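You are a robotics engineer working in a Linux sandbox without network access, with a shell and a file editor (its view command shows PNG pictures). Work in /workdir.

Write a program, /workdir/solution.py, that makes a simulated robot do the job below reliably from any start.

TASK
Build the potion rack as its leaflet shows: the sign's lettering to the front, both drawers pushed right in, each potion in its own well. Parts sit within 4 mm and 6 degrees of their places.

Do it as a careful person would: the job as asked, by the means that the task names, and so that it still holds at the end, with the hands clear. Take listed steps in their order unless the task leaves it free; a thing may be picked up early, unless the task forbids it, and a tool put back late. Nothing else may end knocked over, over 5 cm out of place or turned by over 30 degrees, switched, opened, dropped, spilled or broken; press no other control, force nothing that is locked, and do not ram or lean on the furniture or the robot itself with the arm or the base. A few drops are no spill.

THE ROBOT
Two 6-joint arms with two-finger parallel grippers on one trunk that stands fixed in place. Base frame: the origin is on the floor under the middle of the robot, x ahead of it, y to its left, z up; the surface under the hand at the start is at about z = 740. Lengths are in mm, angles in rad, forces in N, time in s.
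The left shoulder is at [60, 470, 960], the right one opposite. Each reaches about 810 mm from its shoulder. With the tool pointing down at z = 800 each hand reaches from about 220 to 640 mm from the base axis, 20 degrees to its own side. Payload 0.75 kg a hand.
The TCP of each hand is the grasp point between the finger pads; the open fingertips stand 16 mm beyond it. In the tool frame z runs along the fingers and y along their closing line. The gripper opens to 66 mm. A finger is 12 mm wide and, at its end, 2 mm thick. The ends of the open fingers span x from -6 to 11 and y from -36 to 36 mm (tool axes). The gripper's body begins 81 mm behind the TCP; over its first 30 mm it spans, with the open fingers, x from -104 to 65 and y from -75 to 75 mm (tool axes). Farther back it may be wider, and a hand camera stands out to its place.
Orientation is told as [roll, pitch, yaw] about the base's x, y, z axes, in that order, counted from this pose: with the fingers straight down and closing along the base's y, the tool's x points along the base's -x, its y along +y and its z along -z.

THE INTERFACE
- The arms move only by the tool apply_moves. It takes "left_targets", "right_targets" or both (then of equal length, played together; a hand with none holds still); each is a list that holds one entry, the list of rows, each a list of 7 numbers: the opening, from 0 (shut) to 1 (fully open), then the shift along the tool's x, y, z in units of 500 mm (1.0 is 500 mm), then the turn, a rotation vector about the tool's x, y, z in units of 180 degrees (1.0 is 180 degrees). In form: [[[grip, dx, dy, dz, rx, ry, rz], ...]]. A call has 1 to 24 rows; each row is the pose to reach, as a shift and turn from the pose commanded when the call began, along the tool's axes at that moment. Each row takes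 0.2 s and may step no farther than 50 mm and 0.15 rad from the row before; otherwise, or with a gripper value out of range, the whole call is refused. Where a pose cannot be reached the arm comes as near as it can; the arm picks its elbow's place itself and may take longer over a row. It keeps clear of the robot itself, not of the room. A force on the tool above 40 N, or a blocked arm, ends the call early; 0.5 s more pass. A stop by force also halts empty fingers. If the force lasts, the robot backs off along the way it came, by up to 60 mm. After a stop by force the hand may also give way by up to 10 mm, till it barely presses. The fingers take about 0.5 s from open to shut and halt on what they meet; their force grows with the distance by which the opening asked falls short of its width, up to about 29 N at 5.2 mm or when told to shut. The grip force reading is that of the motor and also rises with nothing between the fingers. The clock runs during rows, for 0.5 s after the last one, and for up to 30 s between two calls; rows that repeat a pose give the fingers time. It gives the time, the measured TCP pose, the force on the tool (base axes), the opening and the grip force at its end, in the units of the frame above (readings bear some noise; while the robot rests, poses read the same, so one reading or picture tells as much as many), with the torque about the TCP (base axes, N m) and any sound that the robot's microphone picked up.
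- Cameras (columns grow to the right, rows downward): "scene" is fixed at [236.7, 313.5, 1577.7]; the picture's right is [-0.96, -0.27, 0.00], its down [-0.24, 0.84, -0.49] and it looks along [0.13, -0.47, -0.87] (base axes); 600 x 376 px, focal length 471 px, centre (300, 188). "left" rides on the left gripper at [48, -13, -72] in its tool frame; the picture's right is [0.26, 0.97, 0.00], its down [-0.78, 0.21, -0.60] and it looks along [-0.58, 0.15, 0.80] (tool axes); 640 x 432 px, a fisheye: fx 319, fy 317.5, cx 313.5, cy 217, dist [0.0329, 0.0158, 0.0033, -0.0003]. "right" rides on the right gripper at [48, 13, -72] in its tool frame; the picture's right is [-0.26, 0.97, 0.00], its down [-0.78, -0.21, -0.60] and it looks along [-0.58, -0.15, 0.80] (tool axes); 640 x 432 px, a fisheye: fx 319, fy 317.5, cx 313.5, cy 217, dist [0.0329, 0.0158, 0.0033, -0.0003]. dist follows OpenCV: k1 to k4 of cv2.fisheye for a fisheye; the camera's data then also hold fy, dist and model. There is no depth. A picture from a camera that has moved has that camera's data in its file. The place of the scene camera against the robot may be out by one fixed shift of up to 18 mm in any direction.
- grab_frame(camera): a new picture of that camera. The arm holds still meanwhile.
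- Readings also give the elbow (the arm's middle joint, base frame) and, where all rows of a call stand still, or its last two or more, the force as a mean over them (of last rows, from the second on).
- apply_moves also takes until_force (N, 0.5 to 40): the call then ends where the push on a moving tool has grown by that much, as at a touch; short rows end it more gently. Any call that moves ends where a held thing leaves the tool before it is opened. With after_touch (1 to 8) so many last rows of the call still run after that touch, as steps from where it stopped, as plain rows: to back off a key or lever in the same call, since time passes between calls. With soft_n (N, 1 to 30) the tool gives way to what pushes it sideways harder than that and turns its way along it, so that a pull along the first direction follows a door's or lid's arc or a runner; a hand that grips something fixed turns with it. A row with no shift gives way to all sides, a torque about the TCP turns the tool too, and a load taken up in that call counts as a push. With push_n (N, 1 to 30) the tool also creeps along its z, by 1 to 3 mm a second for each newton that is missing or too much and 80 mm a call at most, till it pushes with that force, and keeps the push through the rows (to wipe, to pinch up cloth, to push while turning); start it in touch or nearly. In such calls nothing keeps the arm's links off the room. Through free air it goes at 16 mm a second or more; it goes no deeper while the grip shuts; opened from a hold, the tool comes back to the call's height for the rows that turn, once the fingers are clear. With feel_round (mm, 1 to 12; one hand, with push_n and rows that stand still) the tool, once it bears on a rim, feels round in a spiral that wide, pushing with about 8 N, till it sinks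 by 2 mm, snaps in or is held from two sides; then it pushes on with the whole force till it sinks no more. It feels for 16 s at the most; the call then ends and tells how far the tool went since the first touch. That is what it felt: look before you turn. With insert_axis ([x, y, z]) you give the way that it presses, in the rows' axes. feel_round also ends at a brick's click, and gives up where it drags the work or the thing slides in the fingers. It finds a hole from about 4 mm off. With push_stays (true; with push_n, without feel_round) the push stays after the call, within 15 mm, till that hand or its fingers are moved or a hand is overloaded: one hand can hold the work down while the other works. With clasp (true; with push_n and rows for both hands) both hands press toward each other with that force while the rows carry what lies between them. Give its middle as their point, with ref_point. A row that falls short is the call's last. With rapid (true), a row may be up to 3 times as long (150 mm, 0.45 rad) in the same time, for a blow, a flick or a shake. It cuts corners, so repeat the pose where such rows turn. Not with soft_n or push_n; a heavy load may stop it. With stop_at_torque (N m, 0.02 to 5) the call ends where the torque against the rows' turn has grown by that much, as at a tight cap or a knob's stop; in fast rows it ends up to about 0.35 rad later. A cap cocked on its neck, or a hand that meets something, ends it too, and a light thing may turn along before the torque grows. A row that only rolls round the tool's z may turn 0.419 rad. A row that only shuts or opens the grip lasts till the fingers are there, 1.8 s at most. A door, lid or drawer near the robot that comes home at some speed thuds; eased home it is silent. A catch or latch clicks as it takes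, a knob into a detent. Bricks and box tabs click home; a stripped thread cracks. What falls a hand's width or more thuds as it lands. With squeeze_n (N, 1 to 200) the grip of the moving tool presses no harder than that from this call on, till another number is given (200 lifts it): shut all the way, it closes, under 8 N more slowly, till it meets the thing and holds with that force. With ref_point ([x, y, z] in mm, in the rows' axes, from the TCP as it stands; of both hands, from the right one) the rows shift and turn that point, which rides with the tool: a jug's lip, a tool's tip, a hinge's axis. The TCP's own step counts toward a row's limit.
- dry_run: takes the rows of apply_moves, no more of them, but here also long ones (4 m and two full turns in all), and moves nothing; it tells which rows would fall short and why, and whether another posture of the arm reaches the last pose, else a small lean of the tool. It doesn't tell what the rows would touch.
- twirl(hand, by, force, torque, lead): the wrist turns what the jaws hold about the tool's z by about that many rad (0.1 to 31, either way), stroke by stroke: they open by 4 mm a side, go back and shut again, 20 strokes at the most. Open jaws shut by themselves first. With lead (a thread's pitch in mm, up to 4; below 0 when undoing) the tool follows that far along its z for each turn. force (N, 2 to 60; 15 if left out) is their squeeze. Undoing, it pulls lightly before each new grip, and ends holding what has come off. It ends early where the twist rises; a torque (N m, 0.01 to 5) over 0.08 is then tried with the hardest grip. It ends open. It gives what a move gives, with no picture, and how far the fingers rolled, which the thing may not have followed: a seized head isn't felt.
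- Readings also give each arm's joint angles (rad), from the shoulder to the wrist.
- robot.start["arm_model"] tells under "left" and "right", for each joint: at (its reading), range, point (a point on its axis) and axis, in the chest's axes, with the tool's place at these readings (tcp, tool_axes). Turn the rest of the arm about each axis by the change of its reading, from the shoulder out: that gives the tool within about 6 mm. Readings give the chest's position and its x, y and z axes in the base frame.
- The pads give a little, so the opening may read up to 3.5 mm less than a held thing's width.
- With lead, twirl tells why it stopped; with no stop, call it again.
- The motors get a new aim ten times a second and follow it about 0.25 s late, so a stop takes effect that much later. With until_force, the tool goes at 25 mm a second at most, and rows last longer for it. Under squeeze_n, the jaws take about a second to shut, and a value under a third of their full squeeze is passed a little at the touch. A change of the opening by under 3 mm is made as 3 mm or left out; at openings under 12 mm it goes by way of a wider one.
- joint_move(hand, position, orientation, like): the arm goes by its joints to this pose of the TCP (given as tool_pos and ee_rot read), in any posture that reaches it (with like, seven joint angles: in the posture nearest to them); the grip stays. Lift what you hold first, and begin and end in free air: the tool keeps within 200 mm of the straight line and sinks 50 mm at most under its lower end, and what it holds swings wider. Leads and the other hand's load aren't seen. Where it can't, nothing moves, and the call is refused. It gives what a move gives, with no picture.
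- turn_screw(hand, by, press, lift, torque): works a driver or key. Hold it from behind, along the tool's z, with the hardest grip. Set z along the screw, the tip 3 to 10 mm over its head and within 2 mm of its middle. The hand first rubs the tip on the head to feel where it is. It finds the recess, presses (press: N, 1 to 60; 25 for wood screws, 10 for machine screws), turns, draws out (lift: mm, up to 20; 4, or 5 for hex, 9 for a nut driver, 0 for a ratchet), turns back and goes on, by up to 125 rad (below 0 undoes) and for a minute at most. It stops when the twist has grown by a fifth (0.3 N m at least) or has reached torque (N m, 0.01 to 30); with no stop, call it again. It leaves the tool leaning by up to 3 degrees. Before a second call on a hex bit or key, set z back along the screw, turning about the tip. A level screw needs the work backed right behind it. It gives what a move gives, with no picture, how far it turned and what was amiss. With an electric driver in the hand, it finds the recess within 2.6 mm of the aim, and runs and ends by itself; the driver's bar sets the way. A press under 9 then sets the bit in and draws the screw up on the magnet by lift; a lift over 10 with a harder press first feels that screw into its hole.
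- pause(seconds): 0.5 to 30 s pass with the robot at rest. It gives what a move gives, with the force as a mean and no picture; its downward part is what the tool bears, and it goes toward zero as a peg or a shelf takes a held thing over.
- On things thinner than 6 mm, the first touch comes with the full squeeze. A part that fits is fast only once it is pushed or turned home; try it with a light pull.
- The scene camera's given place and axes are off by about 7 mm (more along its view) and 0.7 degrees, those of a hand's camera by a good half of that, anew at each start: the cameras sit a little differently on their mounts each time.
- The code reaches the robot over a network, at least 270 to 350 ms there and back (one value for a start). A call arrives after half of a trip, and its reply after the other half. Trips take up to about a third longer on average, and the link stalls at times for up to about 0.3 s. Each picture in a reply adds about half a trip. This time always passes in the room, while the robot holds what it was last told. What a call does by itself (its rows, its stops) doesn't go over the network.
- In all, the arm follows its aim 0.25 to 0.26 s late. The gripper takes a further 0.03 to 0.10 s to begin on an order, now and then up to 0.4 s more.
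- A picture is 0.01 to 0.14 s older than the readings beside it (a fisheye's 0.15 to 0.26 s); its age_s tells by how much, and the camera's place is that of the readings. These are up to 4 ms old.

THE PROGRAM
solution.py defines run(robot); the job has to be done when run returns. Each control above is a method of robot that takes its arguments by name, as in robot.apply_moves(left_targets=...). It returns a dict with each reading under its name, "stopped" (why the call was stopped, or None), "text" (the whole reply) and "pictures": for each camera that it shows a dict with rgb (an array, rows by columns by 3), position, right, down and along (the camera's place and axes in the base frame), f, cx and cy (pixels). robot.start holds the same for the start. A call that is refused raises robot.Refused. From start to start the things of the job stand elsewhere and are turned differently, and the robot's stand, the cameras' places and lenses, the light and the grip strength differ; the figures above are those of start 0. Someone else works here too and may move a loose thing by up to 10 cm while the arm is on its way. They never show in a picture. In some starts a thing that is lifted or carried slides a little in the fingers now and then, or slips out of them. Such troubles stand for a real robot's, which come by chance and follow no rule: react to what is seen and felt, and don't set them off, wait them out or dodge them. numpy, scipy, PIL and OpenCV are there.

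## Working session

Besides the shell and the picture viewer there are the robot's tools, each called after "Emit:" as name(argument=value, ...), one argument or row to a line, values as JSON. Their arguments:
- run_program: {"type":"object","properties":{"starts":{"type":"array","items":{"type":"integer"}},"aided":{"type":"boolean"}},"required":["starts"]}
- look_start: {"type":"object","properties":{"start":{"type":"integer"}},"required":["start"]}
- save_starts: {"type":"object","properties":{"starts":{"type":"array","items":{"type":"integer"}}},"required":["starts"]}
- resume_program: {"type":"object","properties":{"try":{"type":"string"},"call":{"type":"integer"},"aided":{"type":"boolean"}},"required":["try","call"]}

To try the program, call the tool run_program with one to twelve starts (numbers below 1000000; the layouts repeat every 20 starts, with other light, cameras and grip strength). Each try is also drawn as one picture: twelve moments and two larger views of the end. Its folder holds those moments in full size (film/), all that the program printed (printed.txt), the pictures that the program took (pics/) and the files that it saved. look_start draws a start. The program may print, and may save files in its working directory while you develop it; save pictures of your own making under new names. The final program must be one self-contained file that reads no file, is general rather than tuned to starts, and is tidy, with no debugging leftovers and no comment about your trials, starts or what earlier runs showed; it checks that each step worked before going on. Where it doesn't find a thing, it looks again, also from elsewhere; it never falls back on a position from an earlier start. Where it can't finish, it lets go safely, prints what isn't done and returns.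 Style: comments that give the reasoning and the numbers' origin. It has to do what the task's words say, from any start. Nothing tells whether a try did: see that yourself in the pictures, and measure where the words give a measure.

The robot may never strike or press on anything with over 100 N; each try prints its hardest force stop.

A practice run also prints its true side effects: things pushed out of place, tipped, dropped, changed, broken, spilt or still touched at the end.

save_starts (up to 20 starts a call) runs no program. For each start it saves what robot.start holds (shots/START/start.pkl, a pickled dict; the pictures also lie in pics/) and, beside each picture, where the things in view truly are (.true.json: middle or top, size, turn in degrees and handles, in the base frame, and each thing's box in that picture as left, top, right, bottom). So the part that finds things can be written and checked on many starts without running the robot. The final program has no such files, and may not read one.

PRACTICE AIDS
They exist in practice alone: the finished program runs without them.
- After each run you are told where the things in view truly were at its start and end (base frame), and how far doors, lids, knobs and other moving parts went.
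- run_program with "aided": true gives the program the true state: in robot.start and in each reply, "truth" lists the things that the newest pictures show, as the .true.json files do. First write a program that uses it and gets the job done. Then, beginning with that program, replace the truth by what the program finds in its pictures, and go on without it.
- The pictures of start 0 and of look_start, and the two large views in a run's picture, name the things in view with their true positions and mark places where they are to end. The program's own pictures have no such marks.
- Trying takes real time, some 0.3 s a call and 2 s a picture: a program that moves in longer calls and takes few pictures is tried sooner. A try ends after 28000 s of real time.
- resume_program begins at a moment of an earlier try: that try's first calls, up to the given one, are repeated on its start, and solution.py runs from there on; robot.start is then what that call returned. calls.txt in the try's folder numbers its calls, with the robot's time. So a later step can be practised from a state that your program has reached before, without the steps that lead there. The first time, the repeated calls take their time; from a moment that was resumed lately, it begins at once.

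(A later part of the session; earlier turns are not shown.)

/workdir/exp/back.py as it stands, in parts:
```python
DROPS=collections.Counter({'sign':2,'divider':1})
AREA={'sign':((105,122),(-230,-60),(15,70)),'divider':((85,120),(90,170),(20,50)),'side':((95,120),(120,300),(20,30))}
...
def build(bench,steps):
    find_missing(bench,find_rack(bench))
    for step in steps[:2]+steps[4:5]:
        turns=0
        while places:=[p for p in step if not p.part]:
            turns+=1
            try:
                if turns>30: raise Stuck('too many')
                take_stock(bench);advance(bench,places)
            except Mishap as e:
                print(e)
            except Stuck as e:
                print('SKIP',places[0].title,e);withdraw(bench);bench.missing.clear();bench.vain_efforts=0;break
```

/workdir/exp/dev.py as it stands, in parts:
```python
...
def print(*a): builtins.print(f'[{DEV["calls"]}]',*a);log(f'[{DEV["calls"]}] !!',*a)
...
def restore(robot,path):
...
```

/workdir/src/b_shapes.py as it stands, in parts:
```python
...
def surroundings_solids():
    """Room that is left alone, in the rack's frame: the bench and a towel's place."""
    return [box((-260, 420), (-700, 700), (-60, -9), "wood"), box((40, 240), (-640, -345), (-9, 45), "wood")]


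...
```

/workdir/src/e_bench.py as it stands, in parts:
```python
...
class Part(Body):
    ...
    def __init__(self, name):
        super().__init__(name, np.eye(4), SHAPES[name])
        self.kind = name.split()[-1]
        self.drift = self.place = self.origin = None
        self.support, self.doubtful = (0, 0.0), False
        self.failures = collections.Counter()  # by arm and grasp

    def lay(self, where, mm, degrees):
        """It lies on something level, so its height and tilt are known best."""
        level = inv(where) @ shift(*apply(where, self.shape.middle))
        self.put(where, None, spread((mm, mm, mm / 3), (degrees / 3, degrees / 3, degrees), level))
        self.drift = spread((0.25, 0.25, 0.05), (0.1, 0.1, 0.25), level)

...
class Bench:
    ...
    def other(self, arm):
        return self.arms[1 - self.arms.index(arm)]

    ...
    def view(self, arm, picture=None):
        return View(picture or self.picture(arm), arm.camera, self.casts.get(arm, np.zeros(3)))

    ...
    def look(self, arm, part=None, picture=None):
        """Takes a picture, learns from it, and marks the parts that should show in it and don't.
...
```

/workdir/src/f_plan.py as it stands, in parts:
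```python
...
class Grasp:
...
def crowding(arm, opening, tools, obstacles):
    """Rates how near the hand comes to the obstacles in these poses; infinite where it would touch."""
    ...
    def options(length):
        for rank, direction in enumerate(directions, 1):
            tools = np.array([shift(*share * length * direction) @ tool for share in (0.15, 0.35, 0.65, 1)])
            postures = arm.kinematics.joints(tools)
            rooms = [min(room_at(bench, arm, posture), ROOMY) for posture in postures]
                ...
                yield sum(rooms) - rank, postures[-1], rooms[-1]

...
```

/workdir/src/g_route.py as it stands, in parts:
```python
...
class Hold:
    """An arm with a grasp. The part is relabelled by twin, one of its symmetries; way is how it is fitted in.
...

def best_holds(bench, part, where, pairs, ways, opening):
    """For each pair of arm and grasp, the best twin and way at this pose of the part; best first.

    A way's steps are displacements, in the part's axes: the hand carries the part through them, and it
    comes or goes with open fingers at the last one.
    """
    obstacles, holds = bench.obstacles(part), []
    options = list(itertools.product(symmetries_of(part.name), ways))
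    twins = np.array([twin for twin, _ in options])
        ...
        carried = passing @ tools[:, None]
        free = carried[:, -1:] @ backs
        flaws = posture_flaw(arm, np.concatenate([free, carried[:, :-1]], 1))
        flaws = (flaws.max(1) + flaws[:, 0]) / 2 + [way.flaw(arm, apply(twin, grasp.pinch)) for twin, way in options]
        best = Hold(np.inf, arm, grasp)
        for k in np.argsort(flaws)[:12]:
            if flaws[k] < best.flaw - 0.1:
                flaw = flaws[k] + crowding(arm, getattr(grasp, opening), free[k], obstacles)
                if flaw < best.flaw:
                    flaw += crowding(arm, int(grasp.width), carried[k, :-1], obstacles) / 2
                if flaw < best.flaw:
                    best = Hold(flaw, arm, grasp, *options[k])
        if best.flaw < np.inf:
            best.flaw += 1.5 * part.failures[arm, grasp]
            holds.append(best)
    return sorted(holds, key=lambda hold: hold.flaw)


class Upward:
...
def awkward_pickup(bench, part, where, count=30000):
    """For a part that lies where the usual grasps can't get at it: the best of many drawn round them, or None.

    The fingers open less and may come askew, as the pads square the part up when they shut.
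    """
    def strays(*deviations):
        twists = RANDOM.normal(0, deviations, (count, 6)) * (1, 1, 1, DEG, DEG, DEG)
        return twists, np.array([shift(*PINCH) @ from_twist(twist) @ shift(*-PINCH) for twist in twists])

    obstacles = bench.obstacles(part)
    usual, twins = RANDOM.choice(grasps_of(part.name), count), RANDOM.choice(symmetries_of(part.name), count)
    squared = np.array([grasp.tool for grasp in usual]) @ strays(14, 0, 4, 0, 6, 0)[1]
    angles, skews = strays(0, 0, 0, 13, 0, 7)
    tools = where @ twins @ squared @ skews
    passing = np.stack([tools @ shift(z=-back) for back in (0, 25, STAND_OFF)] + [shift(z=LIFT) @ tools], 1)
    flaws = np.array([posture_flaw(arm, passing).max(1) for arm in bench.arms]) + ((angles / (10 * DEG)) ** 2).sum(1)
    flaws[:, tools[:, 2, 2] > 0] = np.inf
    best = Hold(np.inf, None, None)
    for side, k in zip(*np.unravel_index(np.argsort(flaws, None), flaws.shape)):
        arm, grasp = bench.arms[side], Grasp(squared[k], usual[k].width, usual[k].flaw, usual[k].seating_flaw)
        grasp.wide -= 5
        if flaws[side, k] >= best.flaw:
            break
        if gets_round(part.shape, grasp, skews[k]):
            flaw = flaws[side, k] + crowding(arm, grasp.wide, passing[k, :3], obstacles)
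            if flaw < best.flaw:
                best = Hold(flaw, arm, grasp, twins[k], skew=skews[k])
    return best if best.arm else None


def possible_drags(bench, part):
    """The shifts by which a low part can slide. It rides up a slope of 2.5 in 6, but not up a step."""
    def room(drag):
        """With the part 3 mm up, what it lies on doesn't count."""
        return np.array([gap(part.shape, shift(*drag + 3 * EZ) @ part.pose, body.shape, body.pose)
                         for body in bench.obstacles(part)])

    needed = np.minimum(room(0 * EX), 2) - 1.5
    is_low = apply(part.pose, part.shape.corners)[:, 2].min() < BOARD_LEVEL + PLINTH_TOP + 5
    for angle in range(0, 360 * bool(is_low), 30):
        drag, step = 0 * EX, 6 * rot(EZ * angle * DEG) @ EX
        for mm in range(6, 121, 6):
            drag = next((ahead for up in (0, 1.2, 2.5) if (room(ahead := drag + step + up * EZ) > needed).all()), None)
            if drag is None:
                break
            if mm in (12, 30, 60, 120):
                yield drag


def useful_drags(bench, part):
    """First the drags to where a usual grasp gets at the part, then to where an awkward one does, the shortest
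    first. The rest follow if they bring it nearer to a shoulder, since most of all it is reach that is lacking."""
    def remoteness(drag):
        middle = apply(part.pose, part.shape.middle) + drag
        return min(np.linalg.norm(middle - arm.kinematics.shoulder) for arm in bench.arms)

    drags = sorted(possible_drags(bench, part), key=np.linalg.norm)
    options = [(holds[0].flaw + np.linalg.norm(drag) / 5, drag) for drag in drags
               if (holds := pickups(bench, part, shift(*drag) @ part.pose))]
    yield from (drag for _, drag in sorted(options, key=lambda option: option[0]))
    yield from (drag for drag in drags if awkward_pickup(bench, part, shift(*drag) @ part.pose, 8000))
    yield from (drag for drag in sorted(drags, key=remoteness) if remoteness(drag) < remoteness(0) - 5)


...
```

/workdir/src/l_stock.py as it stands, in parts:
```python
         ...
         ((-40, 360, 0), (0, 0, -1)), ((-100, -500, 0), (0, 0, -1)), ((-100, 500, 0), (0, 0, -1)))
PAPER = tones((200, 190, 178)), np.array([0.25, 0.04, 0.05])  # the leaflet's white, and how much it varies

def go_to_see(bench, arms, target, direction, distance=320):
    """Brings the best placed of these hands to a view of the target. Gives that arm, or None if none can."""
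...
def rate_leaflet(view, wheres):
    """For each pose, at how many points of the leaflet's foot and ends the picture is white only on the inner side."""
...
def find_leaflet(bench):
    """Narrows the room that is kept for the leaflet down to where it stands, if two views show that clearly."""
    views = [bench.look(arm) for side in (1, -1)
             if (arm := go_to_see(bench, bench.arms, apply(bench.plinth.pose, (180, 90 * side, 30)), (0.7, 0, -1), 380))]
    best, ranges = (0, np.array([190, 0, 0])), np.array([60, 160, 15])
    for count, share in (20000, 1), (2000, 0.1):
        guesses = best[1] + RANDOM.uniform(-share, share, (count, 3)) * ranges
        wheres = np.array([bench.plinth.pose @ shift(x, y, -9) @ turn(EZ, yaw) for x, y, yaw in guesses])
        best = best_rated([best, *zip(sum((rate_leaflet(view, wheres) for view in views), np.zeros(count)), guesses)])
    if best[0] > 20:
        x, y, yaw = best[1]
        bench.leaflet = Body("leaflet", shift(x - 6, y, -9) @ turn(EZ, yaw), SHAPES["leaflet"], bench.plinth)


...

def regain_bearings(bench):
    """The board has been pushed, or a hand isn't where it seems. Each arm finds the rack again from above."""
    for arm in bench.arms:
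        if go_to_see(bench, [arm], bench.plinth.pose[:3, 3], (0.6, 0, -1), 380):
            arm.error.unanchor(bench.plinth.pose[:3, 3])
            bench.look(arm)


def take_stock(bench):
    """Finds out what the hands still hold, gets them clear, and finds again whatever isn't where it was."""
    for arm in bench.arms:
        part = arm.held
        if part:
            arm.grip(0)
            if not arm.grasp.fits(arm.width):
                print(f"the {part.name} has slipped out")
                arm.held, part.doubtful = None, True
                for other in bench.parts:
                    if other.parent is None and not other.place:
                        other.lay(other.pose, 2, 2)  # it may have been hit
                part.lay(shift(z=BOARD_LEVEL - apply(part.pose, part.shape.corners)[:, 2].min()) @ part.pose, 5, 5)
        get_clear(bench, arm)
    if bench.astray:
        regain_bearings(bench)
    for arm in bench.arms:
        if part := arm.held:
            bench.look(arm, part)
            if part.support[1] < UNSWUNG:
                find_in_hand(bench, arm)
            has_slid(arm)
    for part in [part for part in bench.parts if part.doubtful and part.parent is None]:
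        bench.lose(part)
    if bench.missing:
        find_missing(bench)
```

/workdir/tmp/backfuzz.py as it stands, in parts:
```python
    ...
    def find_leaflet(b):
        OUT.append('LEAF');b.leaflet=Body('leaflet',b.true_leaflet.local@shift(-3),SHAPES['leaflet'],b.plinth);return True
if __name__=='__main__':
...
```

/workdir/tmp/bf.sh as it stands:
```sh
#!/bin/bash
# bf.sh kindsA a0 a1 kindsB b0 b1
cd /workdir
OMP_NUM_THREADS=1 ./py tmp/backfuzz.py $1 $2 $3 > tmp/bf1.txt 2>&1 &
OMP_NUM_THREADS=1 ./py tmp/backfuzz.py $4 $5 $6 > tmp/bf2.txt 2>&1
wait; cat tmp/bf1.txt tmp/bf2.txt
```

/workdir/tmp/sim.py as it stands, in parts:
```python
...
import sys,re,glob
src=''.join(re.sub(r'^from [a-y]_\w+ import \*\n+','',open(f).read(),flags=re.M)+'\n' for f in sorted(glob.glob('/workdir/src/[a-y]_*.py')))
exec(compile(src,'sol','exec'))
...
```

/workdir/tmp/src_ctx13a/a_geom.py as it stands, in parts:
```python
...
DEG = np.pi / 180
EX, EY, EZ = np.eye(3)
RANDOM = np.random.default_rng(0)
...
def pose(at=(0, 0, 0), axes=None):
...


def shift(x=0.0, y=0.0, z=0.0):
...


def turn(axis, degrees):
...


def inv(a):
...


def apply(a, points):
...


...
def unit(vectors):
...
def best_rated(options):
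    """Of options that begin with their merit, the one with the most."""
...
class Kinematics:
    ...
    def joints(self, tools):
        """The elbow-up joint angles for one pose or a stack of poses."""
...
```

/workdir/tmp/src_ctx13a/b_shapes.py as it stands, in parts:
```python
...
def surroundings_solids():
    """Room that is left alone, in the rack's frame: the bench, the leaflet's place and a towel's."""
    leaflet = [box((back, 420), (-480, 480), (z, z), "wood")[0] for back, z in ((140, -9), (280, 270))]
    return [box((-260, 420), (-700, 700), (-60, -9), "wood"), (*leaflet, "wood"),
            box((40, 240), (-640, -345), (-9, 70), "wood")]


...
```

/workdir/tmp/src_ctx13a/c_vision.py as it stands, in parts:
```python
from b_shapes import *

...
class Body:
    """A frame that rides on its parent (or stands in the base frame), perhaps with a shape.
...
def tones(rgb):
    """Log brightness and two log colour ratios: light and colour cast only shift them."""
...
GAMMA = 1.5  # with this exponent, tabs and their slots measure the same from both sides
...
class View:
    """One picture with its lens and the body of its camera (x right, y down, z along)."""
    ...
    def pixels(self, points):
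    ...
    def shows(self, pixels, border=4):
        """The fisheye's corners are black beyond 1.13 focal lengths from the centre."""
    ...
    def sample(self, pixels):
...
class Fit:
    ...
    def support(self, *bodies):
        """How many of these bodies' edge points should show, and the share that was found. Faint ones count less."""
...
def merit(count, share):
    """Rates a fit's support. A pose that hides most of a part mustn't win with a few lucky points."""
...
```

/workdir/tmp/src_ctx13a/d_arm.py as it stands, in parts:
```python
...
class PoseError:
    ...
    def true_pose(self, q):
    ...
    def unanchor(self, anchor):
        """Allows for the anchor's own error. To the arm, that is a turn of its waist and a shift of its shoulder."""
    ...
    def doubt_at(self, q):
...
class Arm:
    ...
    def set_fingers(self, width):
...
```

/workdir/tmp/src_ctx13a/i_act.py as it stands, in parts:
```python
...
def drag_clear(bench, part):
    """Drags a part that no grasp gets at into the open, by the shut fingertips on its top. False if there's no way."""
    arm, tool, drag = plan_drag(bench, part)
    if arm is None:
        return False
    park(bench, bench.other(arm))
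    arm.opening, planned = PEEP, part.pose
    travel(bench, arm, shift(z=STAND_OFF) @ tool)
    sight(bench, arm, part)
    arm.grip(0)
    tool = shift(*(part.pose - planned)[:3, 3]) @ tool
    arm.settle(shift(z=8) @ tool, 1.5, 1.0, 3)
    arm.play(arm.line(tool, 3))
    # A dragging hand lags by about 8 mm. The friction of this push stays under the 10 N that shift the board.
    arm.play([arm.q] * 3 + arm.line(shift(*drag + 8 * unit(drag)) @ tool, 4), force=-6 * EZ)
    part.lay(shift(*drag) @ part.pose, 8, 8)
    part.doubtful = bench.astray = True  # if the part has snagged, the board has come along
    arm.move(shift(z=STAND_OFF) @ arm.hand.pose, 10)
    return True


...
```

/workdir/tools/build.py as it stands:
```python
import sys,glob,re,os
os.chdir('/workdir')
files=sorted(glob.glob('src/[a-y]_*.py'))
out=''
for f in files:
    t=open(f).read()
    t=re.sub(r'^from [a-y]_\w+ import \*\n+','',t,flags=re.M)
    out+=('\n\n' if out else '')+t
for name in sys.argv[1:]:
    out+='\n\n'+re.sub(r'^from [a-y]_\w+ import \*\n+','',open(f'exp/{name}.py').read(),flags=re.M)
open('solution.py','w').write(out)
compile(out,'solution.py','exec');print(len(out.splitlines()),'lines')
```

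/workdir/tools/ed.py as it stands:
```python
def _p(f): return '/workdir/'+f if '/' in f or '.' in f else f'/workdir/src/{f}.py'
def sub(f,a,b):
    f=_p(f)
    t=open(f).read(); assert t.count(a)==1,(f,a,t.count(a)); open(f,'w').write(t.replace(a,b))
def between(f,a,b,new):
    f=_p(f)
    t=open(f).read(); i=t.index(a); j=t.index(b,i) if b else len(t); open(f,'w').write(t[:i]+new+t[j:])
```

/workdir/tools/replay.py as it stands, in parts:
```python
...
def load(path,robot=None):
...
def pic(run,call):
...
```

View /workdir/tmp/m.png

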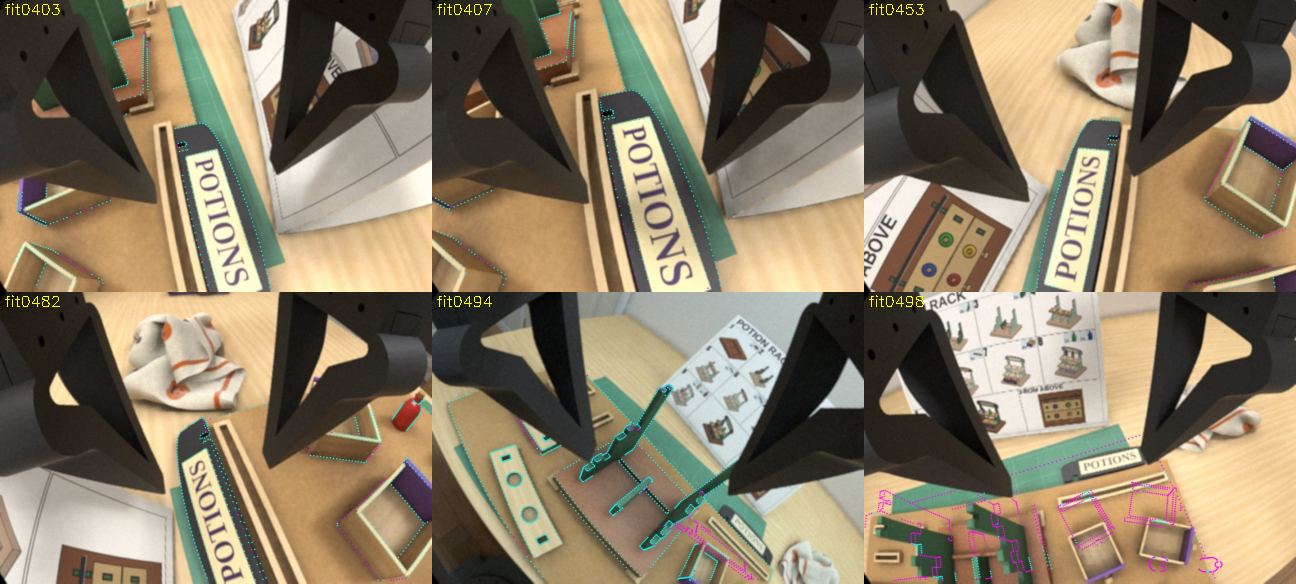

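```bash
cd /workdir && sed -n '/^class Fit/,$p' src/c_vision.py; sed -n '/def unanchor/,/^class Arm/p' src/d_arm.py
```

```text
class Fit:
    """Moves the doubtful bodies until the model's edges lie on those of the pictures."""

    NOISE = 1.0  # px; neighbouring points err alike, so this is several times one point's scatter

    def __init__(self, views, bodies, measured):
        self.views, self.bodies, self.measured = views, bodies, measured
        chains = [link for body in [*measured, *(view.camera for view in views)] for link in body.chain()]
        self.unknowns = [body for body in dict.fromkeys(chains) if body.doubt is not None]
        self.priors = [body.local.copy() for body in self.unknowns]
        size = 6 * len(self.unknowns)
        self.prior_doubt = np.zeros((size, size))
        for k, body in enumerate(self.unknowns):
            self.prior_doubt[6 * k:6 * k + 6, 6 * k:6 * k + 6] = body.doubt + spread(1e-3, 1e-3)
        self.prior_weight = np.linalg.inv(self.prior_doubt)
        self.doubt = self.prior_doubt

    def run(self, balance=False):
        reach = self._look(self.prior_doubt)
        if reach > 5:
            self._explore(self.prior_doubt, reach)
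            self._look(reach=max(6, reach // 3))
            self._explore(self.prior_doubt / 9, max(6, reach // 3))
        self._settle(3.0, 2.0, 1.5, 1.0)
        for edges in self.edges * balance:
            edges.balance()
        self._look(reach=5)
        self._settle(1.5, 1.0, 0.8, 0.7)
        self.results = [body.local.copy() for body in self.unknowns]
        self.matched = [edges.match(edges.offsets(), 0.8)[1] > 0.45 for edges in self.edges]
        return self

    def restore(self, poses):
        """Puts the bodies back to self.priors or to self.results."""
        for body, local in zip(self.unknowns, poses):
            body.local = local.copy()

    def _departure(self):
        return np.concatenate([to_twist(inv(prior) @ body.local) for body, prior in zip(self.unknowns, self.priors)])

    def _move(self, step):
        for k, body in enumerate(self.unknowns):
            body.local = body.local @ from_twist(step[6 * k:6 * k + 6])

    def _look(self, doubt=None, reach=None):
        self.edges = [Edges(view, self.bodies, self.measured) for view in self.views]
        self.edges = [edges for edges in self.edges if len(edges.owner)]
        if reach is None:
            jacobians = [edges.jacobian(self.unknowns) for edges in self.edges]
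            wander = np.concatenate([np.sqrt(((j @ doubt) * j).sum(1)) for j in jacobians] + [[1.0]])
            reach = int(np.clip(3 * np.percentile(wander, 90), 5, 60))
        for edges in self.edges:
            edges.search(reach)
        return reach

    def _explore(self, doubt, reach):
        """Cross-entropy search, which does not get caught on the nearest edge as the fine fit would."""
        if not self.edges:
            return
        jacobian = np.vstack([edges.jacobian(self.unknowns) for edges in self.edges])
        rows = np.unique(np.linspace(0, len(jacobian) - 1, 500).astype(int))
        jacobian, departure = jacobian[rows], self._departure()
        mean = np.zeros(len(doubt))
        for blur in np.geomspace(max(reach / 8, 1.5), 1.2, 4):
            table = np.vstack([edges.worth(blur) for edges in self.edges])[rows]
            table[:, [0, -1]] = 0
            for _ in range(3):
                steps = mean + RANDOM.standard_normal((700, len(mean))) @ np.linalg.cholesky(doubt).T
                columns = np.clip(2 * steps @ jacobian.T + table.shape[1] / 2, 0, table.shape[1] - 1).astype(int)
                total = departure + steps
                value = table[np.arange(len(rows)), columns].sum(1) - ((total @ self.prior_weight) * total).sum(1)
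                best = steps[np.argsort(-value)[:50]]
                doubt = 0.75 * (best - mean).T @ (best - mean) / len(best) + 0.2 * doubt
                mean = best.mean(0)
        self._move(mean)

    def _settle(self, *blurs):
        for blur in blurs:
            normal, pull = self.prior_weight.copy(), -self.prior_weight @ self._departure()
            for edges in self.edges:
                offsets, jacobian = edges.offsets(), edges.jacobian(self.unknowns)
                places, weight, _ = edges.match(offsets, blur)
                weighted = jacobian.T * weight / (self.NOISE * edges.slack) ** 2
                normal += weighted @ jacobian
                pull += weighted @ (places - offsets)
            self.doubt = np.linalg.inv(normal)
            self._move(self.doubt @ pull)

    def support(self, *bodies):
        """How many of these bodies' edge points should show, and the share that was found. Faint ones count less."""
        expected = found = 0.0
        for edges, matched in zip(self.edges, self.matched):
            mine = np.isin(edges.owner, [self.bodies.index(body) for body in bodies if body in self.bodies])
            weight = mine * np.minimum(edges.contrast / 4, 1) ** 2 * np.where(matched, 1, edges.lit)
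            expected += weight.sum()
            found += weight @ matched
        return round(expected), found / max(expected, 1)

    def doubt_of(self, body):
        k = 6 * self.unknowns.index(body)
        return self.doubt[k:k + 6, k:k + 6]

    def misses(self, body, share, count=10):
        """A part in place has two thirds of its edge points or more, less in shadow; chance gives a quarter."""
        expected, found = self.support(body)
        return expected >= count and found < share


def merit(count, share):
    """Rates a fit's support. A pose that hides most of a part mustn't win with a few lucky points."""
    return count * (share - 0.4)


def refit(part, views, bodies, doubt, strays, count):
    """Fits one part from its pose and from count more, drawn round it with the covariance strays.

    Leaves it at the best of them, with a slight preference for the first, and gives that fit's support.
    """
    start, tries = part.local, []
    for stray in np.zeros(6), *RANDOM.multivariate_normal(np.zeros(6), strays, count):
        # In many small steps, a wide turn keeps to its axis.
        part.local, part.doubt = start @ np.linalg.matrix_power(from_twist(stray / 64), 64), doubt
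        fit = Fit(views, bodies, [part]).run()
        tries.append((merit(*fit.support(part)) + 3 * (not tries), fit.support(part), part.local))
        fit.restore(fit.priors)
    _, support, part.local = best_rated(tries)
    return support
    def unanchor(self, anchor):
        """Allows for the anchor's own error. To the arm, that is a turn of its waist and a shift of its shoulder."""
        effect = np.zeros((21, 3))
        effect[12:15] = np.column_stack([EX, EY, np.cross(EZ, self.kinematics.shoulder - anchor)])
        effect[0, 2] = self.kinematics.hand_sign
        self.doubt = self.doubt + effect @ np.diag([25, 25, 5 * DEG]) ** 2 @ effect.T

    def doubt_at(self, q):
        doubt, effect = self._spread(q)
        return effect @ doubt @ effect.T

    def learn(self, q, tool, tool_doubt):
        """Takes in the outcome of a fit that began from true_pose(q) and doubt_at(q)."""
        doubt, effect = self._spread(q)
        before = effect @ doubt @ effect.T
        gain = doubt @ effect.T @ np.linalg.inv(before)
        self.state, self.last = self.state * self._kept(q), q
        for _ in range(3):
            self.state = self.state + gain @ to_twist(inv(self.true_pose(q)) @ tool)
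        self.doubt = doubt - gain @ (before - tool_doubt) @ gain.T


class Arm:
```

```bash
cd /workdir && cat > tmp/d2.py <<'E'
from off import *
import l_stock
V=[]
for f in sorted(glob.glob('runs/044_*/views.pkl')):
    vs,P,L=pickle.load(open(f,'rb'));views=[]
    for d in vs:
        v=View.__new__(View);v.__dict__.update(d);v.camera=Body('c',d['camera']);views.append(v)
    W=P@L@shift(4.5,0,0);W[2,3]=740;V.append((views,W))
    for v in views:
        for name,pts in (('in',[(2.5,y,5) for y in range(-200,201,10)]),('ends',[(z/2,s*205,z) for z in range(10,121,10) for s in(1,-1)]),('out',[(-5,y,0) for y in range(-200,201,10)])):
            px=v.pixels(apply(W,np.array(pts,float)));t=(tones(v.sample(px[None])[0]**(1/GAMMA))-v.cast)[v.shows(px)];t=t[t[:,0]>4.6]
            print(name,len(t),np.median(t,0).round(2).tolist(),end=' ')
        print()
print(PAPER[0].round(2).tolist())
for mean,dev in ((PAPER[0],PAPER[1]),(tones((205,190,175)),(0.35,.06,.08)),(tones((205,190,175)),(0.4,.08,.09))):
    l_stock.PAPER=mean,np.array(dev)
    G=RANDOM.uniform(-1,1,(5000,3))*(60,160,15);G=G[(np.abs(G)>(10,15,4)).any(1)]
    print([(round(sum(rate_leaflet(v,W[None]) for v in views)[0]),round(sum(rate_leaflet(v,np.array([W@shift(x,y)@turn(EZ,w) for x,y,w in G[np.abs(G[:,0])>14]])) for v in views).max())) for views,W in V])
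E
./py tmp/d2.py
```

```text
in 27 [5.38, 0.08, 0.15] ends 12 [5.14, 0.1, 0.16] out 26 [5.05, 0.21, 0.37] 
in 38 [5.44, 0.03, 0.14] ends 19 [5.44, 0.03, 0.14] out 37 [5.2, 0.2, 0.37] 
in 41 [5.34, 0.08, 0.16] ends 23 [5.49, 0.08, 0.15] out 38 [5.08, 0.2, 0.37] 
in 31 [5.5, 0.07, 0.14] ends 5 [5.4, 0.07, 0.15] out 30 [5.2, 0.18, 0.35] 
in 41 [5.32, 0.07, 0.14] ends 17 [5.42, 0.07, 0.14] out 36 [4.85, -0.24, 0.24] 
in 24 [5.27, 0.06, 0.14] ends 12 [5.41, 0.07, 0.15] out 23 [4.78, -0.27, 0.28] 
in 39 [5.22, 0.09, 0.17] ends 23 [5.44, 0.08, 0.15] out 36 [5.02, 0.2, 0.36] 
in 15 [5.36, 0.07, 0.15] ends 13 [5.41, 0.08, 0.15] out 14 [5.06, 0.19, 0.35] 
in 41 [5.31, 0.09, 0.15] ends 20 [5.34, 0.08, 0.14] out 41 [5.14, 0.19, 0.33] 
in 22 [5.3, 0.09, 0.15] ends 12 [5.33, 0.09, 0.15] out 22 [5.1, 0.2, 0.35] 
[5.289999961853027, 0.05000000074505806, 0.05999999865889549]
[(45, 17), (47, 14), (50, 18), (33, 14), (43, 13)]
[(62, 21), (68, 30), (69, 32), (53, 28), (64, 30)]
[(62, 21), (66, 25), (67, 24), (52, 21), (61, 25)]
```

```bash
cd /workdir && sed -n '/^def simulate/,$p' tmp/sim.py | tail -22; ./py - <<'E'
from ed import *
sub('l_stock','tones((200, 190, 178))','tones((223, 206, 176))')
sub('l_stock','    if best[0] > 20:\n','    if best[0] > 30:  # a right pose gets 60 or more\n')
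between('l_stock','def regain_bearings(bench):','def take_stock(bench):','''def regain_bearings(bench):
    """The board has been pushed, or a hand isn't where it seems. Each arm finds the rack again from above.

    A fit only finds it from about 2 cm off, so it is begun from several guesses.
    """
    for arm in bench.arms:
        if go_to_see(bench, [arm], bench.plinth.pose[:3, 3], (0.6, 0, -1), 380):
            picture, state, tries = bench.picture(arm), arm.error.state, []
            strays = arm.error.unanchor(bench.plinth.pose[:3, 3])
            for guess in np.zeros(3), *RANDOM.normal(size=(12, 3)):
                arm.error.state = state + strays @ guess
                fit = bench.fit(arm, bench.view(arm, picture))
                tries.append((merit(*fit.support(*bench.landmarks)) + 5 * (not tries), arm.error.state))
                fit.restore(fit.priors)
            arm.error.state = best_rated(tries)[1]
            bench.look(arm, picture=picture)


''')
between('d_arm','    def unanchor(self, anchor):','    def doubt_at(self, q):','''    def unanchor(self, anchor):
        """Allows for the anchor's own error. To the arm, that is a turn of its waist and a shift of its shoulder.

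        Gives the changes of the state for a typical error along x, along y and about z.
        """
        effect = np.zeros((21, 3))
        effect[12:15] = np.column_stack([EX, EY, np.cross(EZ, self.kinematics.shoulder - anchor)])
        effect[0, 2] = self.kinematics.hand_sign
        effect *= 25, 25, 5 * DEG
        self.doubt = self.doubt + effect @ effect.T
        return effect

''')
sub('g_route','''                if flaw < best.flaw:
                    best = Hold(flaw, arm, grasp, *options[k])''','''                if flaw < best.flaw and can_shut(arm, grasp, free[k, 0], obstacles):
                    best = Hold(flaw, arm, grasp, *options[k])''')
sub('g_route','''def best_holds(''','''def can_shut(arm, grasp, tool, obstacles):
    """Whether nothing, such as a rail beside the part, comes between it and a finger."""
    return crowding(arm, int(grasp.width), [tool], obstacles) < np.inf


def best_holds(''')
sub('g_route','''            flaw = flaws[side, k] + crowding(arm, grasp.wide, passing[k, :3], obstacles)
            if flaw < best.flaw:
''','''            raised_tools = shift(z=1.5) @ passing[k, :3]  # the soft arm may rest its fingertips on what is under them
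            flaw = flaws[side, k] + crowding(arm, grasp.wide, raised_tools, obstacles)
            if flaw < best.flaw and can_shut(arm, grasp, raised_tools[0], obstacles):
''')
sub('g_route','if mm in (12, 30, 60, 120):','if mm in (18, 36, 66, 120):')
between('g_route','    def remoteness(drag):','    options = [(holds[0].flaw','''    def remoteness(drag):
        return min(np.linalg.norm(middle + drag - arm.kinematics.shoulder) for arm in bench.arms)

    middle = apply(part.pose, part.shape.middle)
    futile = [unit(drag) for start, drag in part.drags if np.linalg.norm(start - middle) < 10]
    drags = [drag for drag in sorted(possible_drags(bench, part), key=np.linalg.norm)
             if all(unit(drag) @ direction < 0.8 for direction in futile)]
''')
sub('e_bench','''        self.failures = collections.Counter()  # by arm and grasp
''','''        self.failures = collections.Counter()  # by arm and grasp
        self.drags = []  # where its middle was before each one, and the shift that was meant
''')
sub('i_act','''    part.lay(shift(*drag) @ part.pose, 8, 8)
''','''    part.drags.append((apply(part.pose, part.shape.middle), drag))
    part.lay(shift(*drag) @ part.pose, 8, 8)
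''')
E
cat > tmp/d3.py <<'E'
from replay import *
import l_stock
run='runs/045_start421'
b=state(run,490)
for p in b.parts+b.missing: p.drags=[]
name,pc=pic(run,498);arm=[a for a in b.arms if a.name==name][0]
class R:
    def grab_frame(s,camera): return {'pictures':{camera:pc}}
b.robot=R();b.arms=[arm,b.other(arm)]
cam=pose(pc['position'],np.column_stack([pc['right'],pc['down'],pc['along']]))
s0=pickle.load(open('shots/1/start.pkl','rb'));a0=Arm(type('F',(),{'start':s0})(),name)
arm.q=arm.kinematics.joints(cam@inv(a0.camera.local));arm.hand.local=arm.error.true_pose(arm.q);arm.set_fingers(66)
l_stock.go_to_see=lambda b,arms,*a:arms[0] is arm
import copy
e0=copy.deepcopy(arm.error);poses=[(p,p.local.copy(),p.doubt) for p in b.parts]
for k in range(4):
    arm.error=copy.deepcopy(e0)
    for p,l,d in poses: p.local,p.doubt=l.copy(),d
    t=time.time();l_stock.regain_bearings(b);f=b.fit(arm,b.view(arm,pc));print(f.support(*b.landmarks),(arm.error.state-e0.state)[12:15],time.time()-t)
E
./py tmp/d3.py
```

```text
def simulate(b,verbose=True):
    import os
    steps=leaflet_steps(b.plinth);res=[]
    for step in steps[:int(os.environ.get("N",9))]:
        for _ in step:
            t=time.time();OUT.clear();before=[p for p in step if not p.part]
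            for k in range(8):
                try: advance(b,[p for p in step if not p.part])
                except Mishap as e: OUT.append(f'!!MISHAP {e}');[get_clear(b,a) for a in b.arms]
                except Stuck as e: OUT.append(f'!!STUCK {e}');break
                if any(p.part for p in before): break
            done=[p for p in before if p.part]
            if not done:
                pl=before[0];p=next((a.held for a in b.arms if a.held),None) or next(p for p in b.parts if p.name==pl.name and not p.place)
                for a in b.arms: a.held=None
                p.lay(pl.pose,.3,.3);settle_in(p,pl);done=[pl];OUT.append('!!FORCED')
            print(f'{done[0].title:13s} {time.time()-t:3.0f}s',*OUT,flush=True)
if __name__=='__main__':
    for st in map(int,sys.argv[1:]):
        b=setup(st);print('--- start',st,b.plinth.pose[:2,3],len(b.parts));simulate(b)
(401, np.float64(0.9515329320978902)) [ 82.6 -47.5   0. ] 6.293485164642334
(401, np.float64(0.9515633520088861)) [ 82.3 -47.3   0.1] 6.247743606567383
(403, np.float64(0.951784176501714)) [ 82.3 -47.2   0.1] 6.427068710327148
(402, np.float64(0.9516747035309985)) [ 82.8 -47.5   0. ] 5.832164525985718
```

```bash
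cd /workdir && ./py tools/build.py && ./py tools/names.py | grep -v "unused local"; sed 's#/workdir/src/#/workdir/tmp/src_ctx13a/#' tmp/sim.py > tmp/sim_old.py; (OMP_NUM_THREADS=1 ./py tmp/sim_old.py $(seq 0 19) > tmp/old.txt 2>&1 &); OMP_NUM_THREADS=1 ./py tmp/sim.py $(seq 0 19) > tmp/new.txt 2>&1; sleep 20; for f in old new; do sed -E 's/ +[0-9]+s / /; s#[0-9]+/[0-9]+ ?##g' tmp/$f.txt > tmp/$f.s; done; wc -l tmp/old.s tmp/new.s; grep -c '!!' tmp/old.s tmp/new.s; diff tmp/old.s tmp/new.s | cut -c1-220 | head -30
```

```text
2837 lines
unused globals ['potion_solids', 'run']
unused attrs []
long lines []
Still running in the background as job /tmp/bash_jobs.1000/549f1ccaee20 (pid 14023).
```

```bash
cd /workdir; cat /tmp/bash_jobs.1000/549f1ccaee20/rc 2>/dev/null; cat /tmp/bash_jobs.1000/549f1ccaee20/stdout | cut -c1-220; pgrep -fa "tmp/sim" | cut -c1-80; wc -l tmp/old.txt tmp/new.txt
```

```text
2837 lines
unused globals ['potion_solids', 'run']
unused attrs []
long lines []
  192 tmp/old.txt
  178 tmp/new.txt
  370 total
```

```bash
cd /workdir; cat /tmp/bash_jobs.1000/549f1ccaee20/stdout | tail -n +5 | cut -c1-230
```

```text
  260 tmp/old.s
  260 tmp/new.s
  520 total
tmp/old.s:0
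tmp/new.s:0
20c20
< sign PICK R 0.3 p[0 0 27] z[0 5 -9] c[0 -9 -5] s515 SEAT R 1.5 p[0 0 27] z[0 5 -9] c[0 -9 -5] s570 
---
> sign PICK R 0.3 p[0 0 27] z[0 5 -9] c[0 9 5] s514 SEAT R 1.3 p[0 0 27] z[0 5 -9] c[0 9 5] s565 
46c46
< sign PICK R 0.6 p[ 0 -24 26] z[ 0 3 -10] c[0 10 3] s544 HANDOVER L 0.0 p[0 24 26] z[0 -6 -8] c[0 8 -6] s535 SEAT L 2.1 p[0 24 26] z[0 -9 -5] c[0 5 -9] s534 
---
> sign PICK R 0.6 p[0 0 27] z[0 7 -7] c[0 -7 -7] s526 SEAT R 3.4 p[0 0 27] z[0 7 -7] c[0 -7 -7] s593 
49c49
< blue potion PICK R 0.3 p[0 0 21] z[-4 8 -5] c[2 -4 -9] s401 SEAT R 2.6 p[0 0 21] z[8 2 -5] c[-5 -1 -9] s538 
---
> blue potion PICK R 0.3 p[0 0 21] z[-6 6 -5] c[3 -4 -9] s440 SEAT R 2.6 p[0 0 21] z[8 2 -5] c[-5 -1 -9] s538 
59c59
< sign PICK R 0.8 p[ 0 -24 26] z[ 0 3 -10] c[0 10 3] s563 HANDOVER L 0.0 p[0 24 26] z[0 -6 -8] c[0 8 -6] s535 SEAT L 2.1 p[0 24 26] z[0 -9 -5] c[0 5 -9] s513 
---
> sign PICK R 1.1 p[ 0 -48 25] z[0 5 -9] c[0 -9 -5] s538 HANDOVER L 0.0 p[0 0 27] z[0 -6 -8] c[0 -8 6] s454 SEAT L 1.2 p[0 0 27] z[0 -7 -7] c[0 -7 7] s541 
65c65
< red potion PICK R 1.3 p[0 0 44] z[6 -6 -5] c[-4 4 -9] s465 SEAT R 3.0 p[0 0 44] z[8 2 -5] c[-5 -1 -9] s564 
---
> red potion PICK R 1.3 p[0 0 44] z[-6 6 -5] c[4 -4 -9] s479 SEAT R 3.0 p[0 0 44] z[8 2 -5] c[-5 -1 -9] s564 
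72c72
< sign PICK R 0.6 p[ 0 -24 26] z[ 0 3 -10] c[0 10 3] s544 HANDOVER L 0.0 p[0 24 26] z[0 -6 -8] c[0 8 -6] s535 SEAT L 2.1 p[0 24 26] z[0 -9 -5] c[0 5 -9] s534 
---
> sign PICK R 0.6 p[0 0 27] z[0 7 -7] c[0 -7 -7] s526 SEAT R 3.4 p[0 0 27] z[0 7 -7] c[0 -7 -7] s593 
85c85
< sign PICK R 2.4 p[ 0 -48 25] z[ 0 3 -10] c[0 10 3] s584 HANDOVER L 0.0 p[0 24 26] z[0 -6 -8] c[0 8 -6] s528 SEAT L 2.9 p[0 24 26] z[0 -9 -5] c[0 5 -9] s578 
---
> sign PICK R 1.7 p[ 0 -48 25] z[0 5 -9] c[0 -9 -5] s573 HANDOVER L 0.0 p[0 24 26] z[-4 -7 -6] c[-4 7 -6] s497 SEAT L 2.9 p[0 24 26] z[0 -9 -5] c[0 5 -9] s578 
89c89
< blue potion PICK R 0.4 p[0 0 21] z[-2 8 -5] c[1 -5 -9] s417 SEAT R 4.2 p[0 0 21] z[8 2 -5] c[-5 -1 -9] s564 
```

```bash
cd /workdir && ./py - <<'E'
from ed import *
sub('b_shapes','(-9, 45), "wood")]','(-9, 70), "wood")]')
sub('tmp/backfuzz.py',"shift(-3)","shift(-2)")
E
timeout 570 tmp/bf.sh sign 0 7 sign 7 14 || (pkill -f backfuzz; cat tmp/bf1.txt tmp/bf2.txt)
```

```text
sign 0 L17 mid[113,-33,6]x[-2,0,-10]z[10,-2,-2] ok aphS 7s
sign 1 L9 mid[127,-222,3]x[0,0,-10]z[10,0,0] STUCK ddd!!!! 66s
sign 2 L16 mid[132,-7,1]x[3,0,10]z[-10,0,3] ok ddaphS 52s
sign 3 L16 mid[149,-183,1]x[-2,0,10]z[-10,1,-2] ok daphhS 32s
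sign 4 L14 mid[123,-8,3]x[-2,0,-10]z[10,-2,-2] ok daphS 22s
sign 5 L13 mid[144,-150,-1]x[-2,0,-10]z[10,1,-2] ok dd!daphS 69s
sign 6 L8 mid[139,-237,2]x[-1,0,-10]z[10,-2,-1] ok !daphhS 38s
sign 7 L18 mid[129,-1,3]x[0,0,-10]z[10,0,0] ok daphhS 27s
sign 8 L14 mid[125,-187,3]x[3,0,10]z[-9,1,3] ok daphS 21s
sign 9 L8 mid[141,-170,0]x[-2,0,-10]z[10,3,-2] ok aphhS 8s
sign 10 L15 mid[147,-217,9]x[8,1,-6]z[6,1,8] ok dddaphS 59s
sign 11 L2 mid[142,-85,-1]x[2,0,10]z[-10,1,2] ok dddaphhS 70s
sign 12 L12 mid[129,-135,2]x[4,0,9]z[-9,0,4] ok aphhS 12s
sign 13 L17 mid[123,-122,3]x[0,0,-10]z[10,1,0] ok aphS 7s
```

```bash
cd /workdir && (OMP_NUM_THREADS=1 ./py tmp/sim.py $(seq 0 9) > tmp/n1.txt 2>&1 & OMP_NUM_THREADS=1 ./py tmp/sim.py $(seq 10 19) > tmp/n2.txt 2>&1; wait); cat tmp/n1.txt tmp/n2.txt | sed -E 's/ +[0-9]+s / /; s#[0-9]+/[0-9]+ ?##g' > tmp/new.s; wc -l tmp/new.s; grep -c '!!' tmp/new.s; diff tmp/old.s tmp/new.s | cut -c1-200 | head -24
```

```text
Still running in the background as job /tmp/bash_jobs.1000/b6291da932e9 (pid 14395).
```

```bash
cd /workdir; cat /tmp/bash_jobs.1000/b6291da932e9/stdout; sed -i "s/DROPS=collections.Counter({'sign':2,'divider':1})/DROPS=collections.Counter({'sign':1,'side':1})/" exp/back.py; sed -i "s/steps\[:2\]+steps\[4:5\]/steps[:1]+steps[4:5]/" exp/back.py; cat >> exp/back.py <<'E'
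_plan_drag=plan_drag
def plan_drag(b,p):
    r=_plan_drag(b,p);print('drag',p.name,'at',apply(inv(b.plinth.pose)@p.pose,p.shape.middle).round(),'by',r[2]);return r
E
./py tools/build.py dev back
```

```text
260 tmp/new.s
0
3033 lines
```

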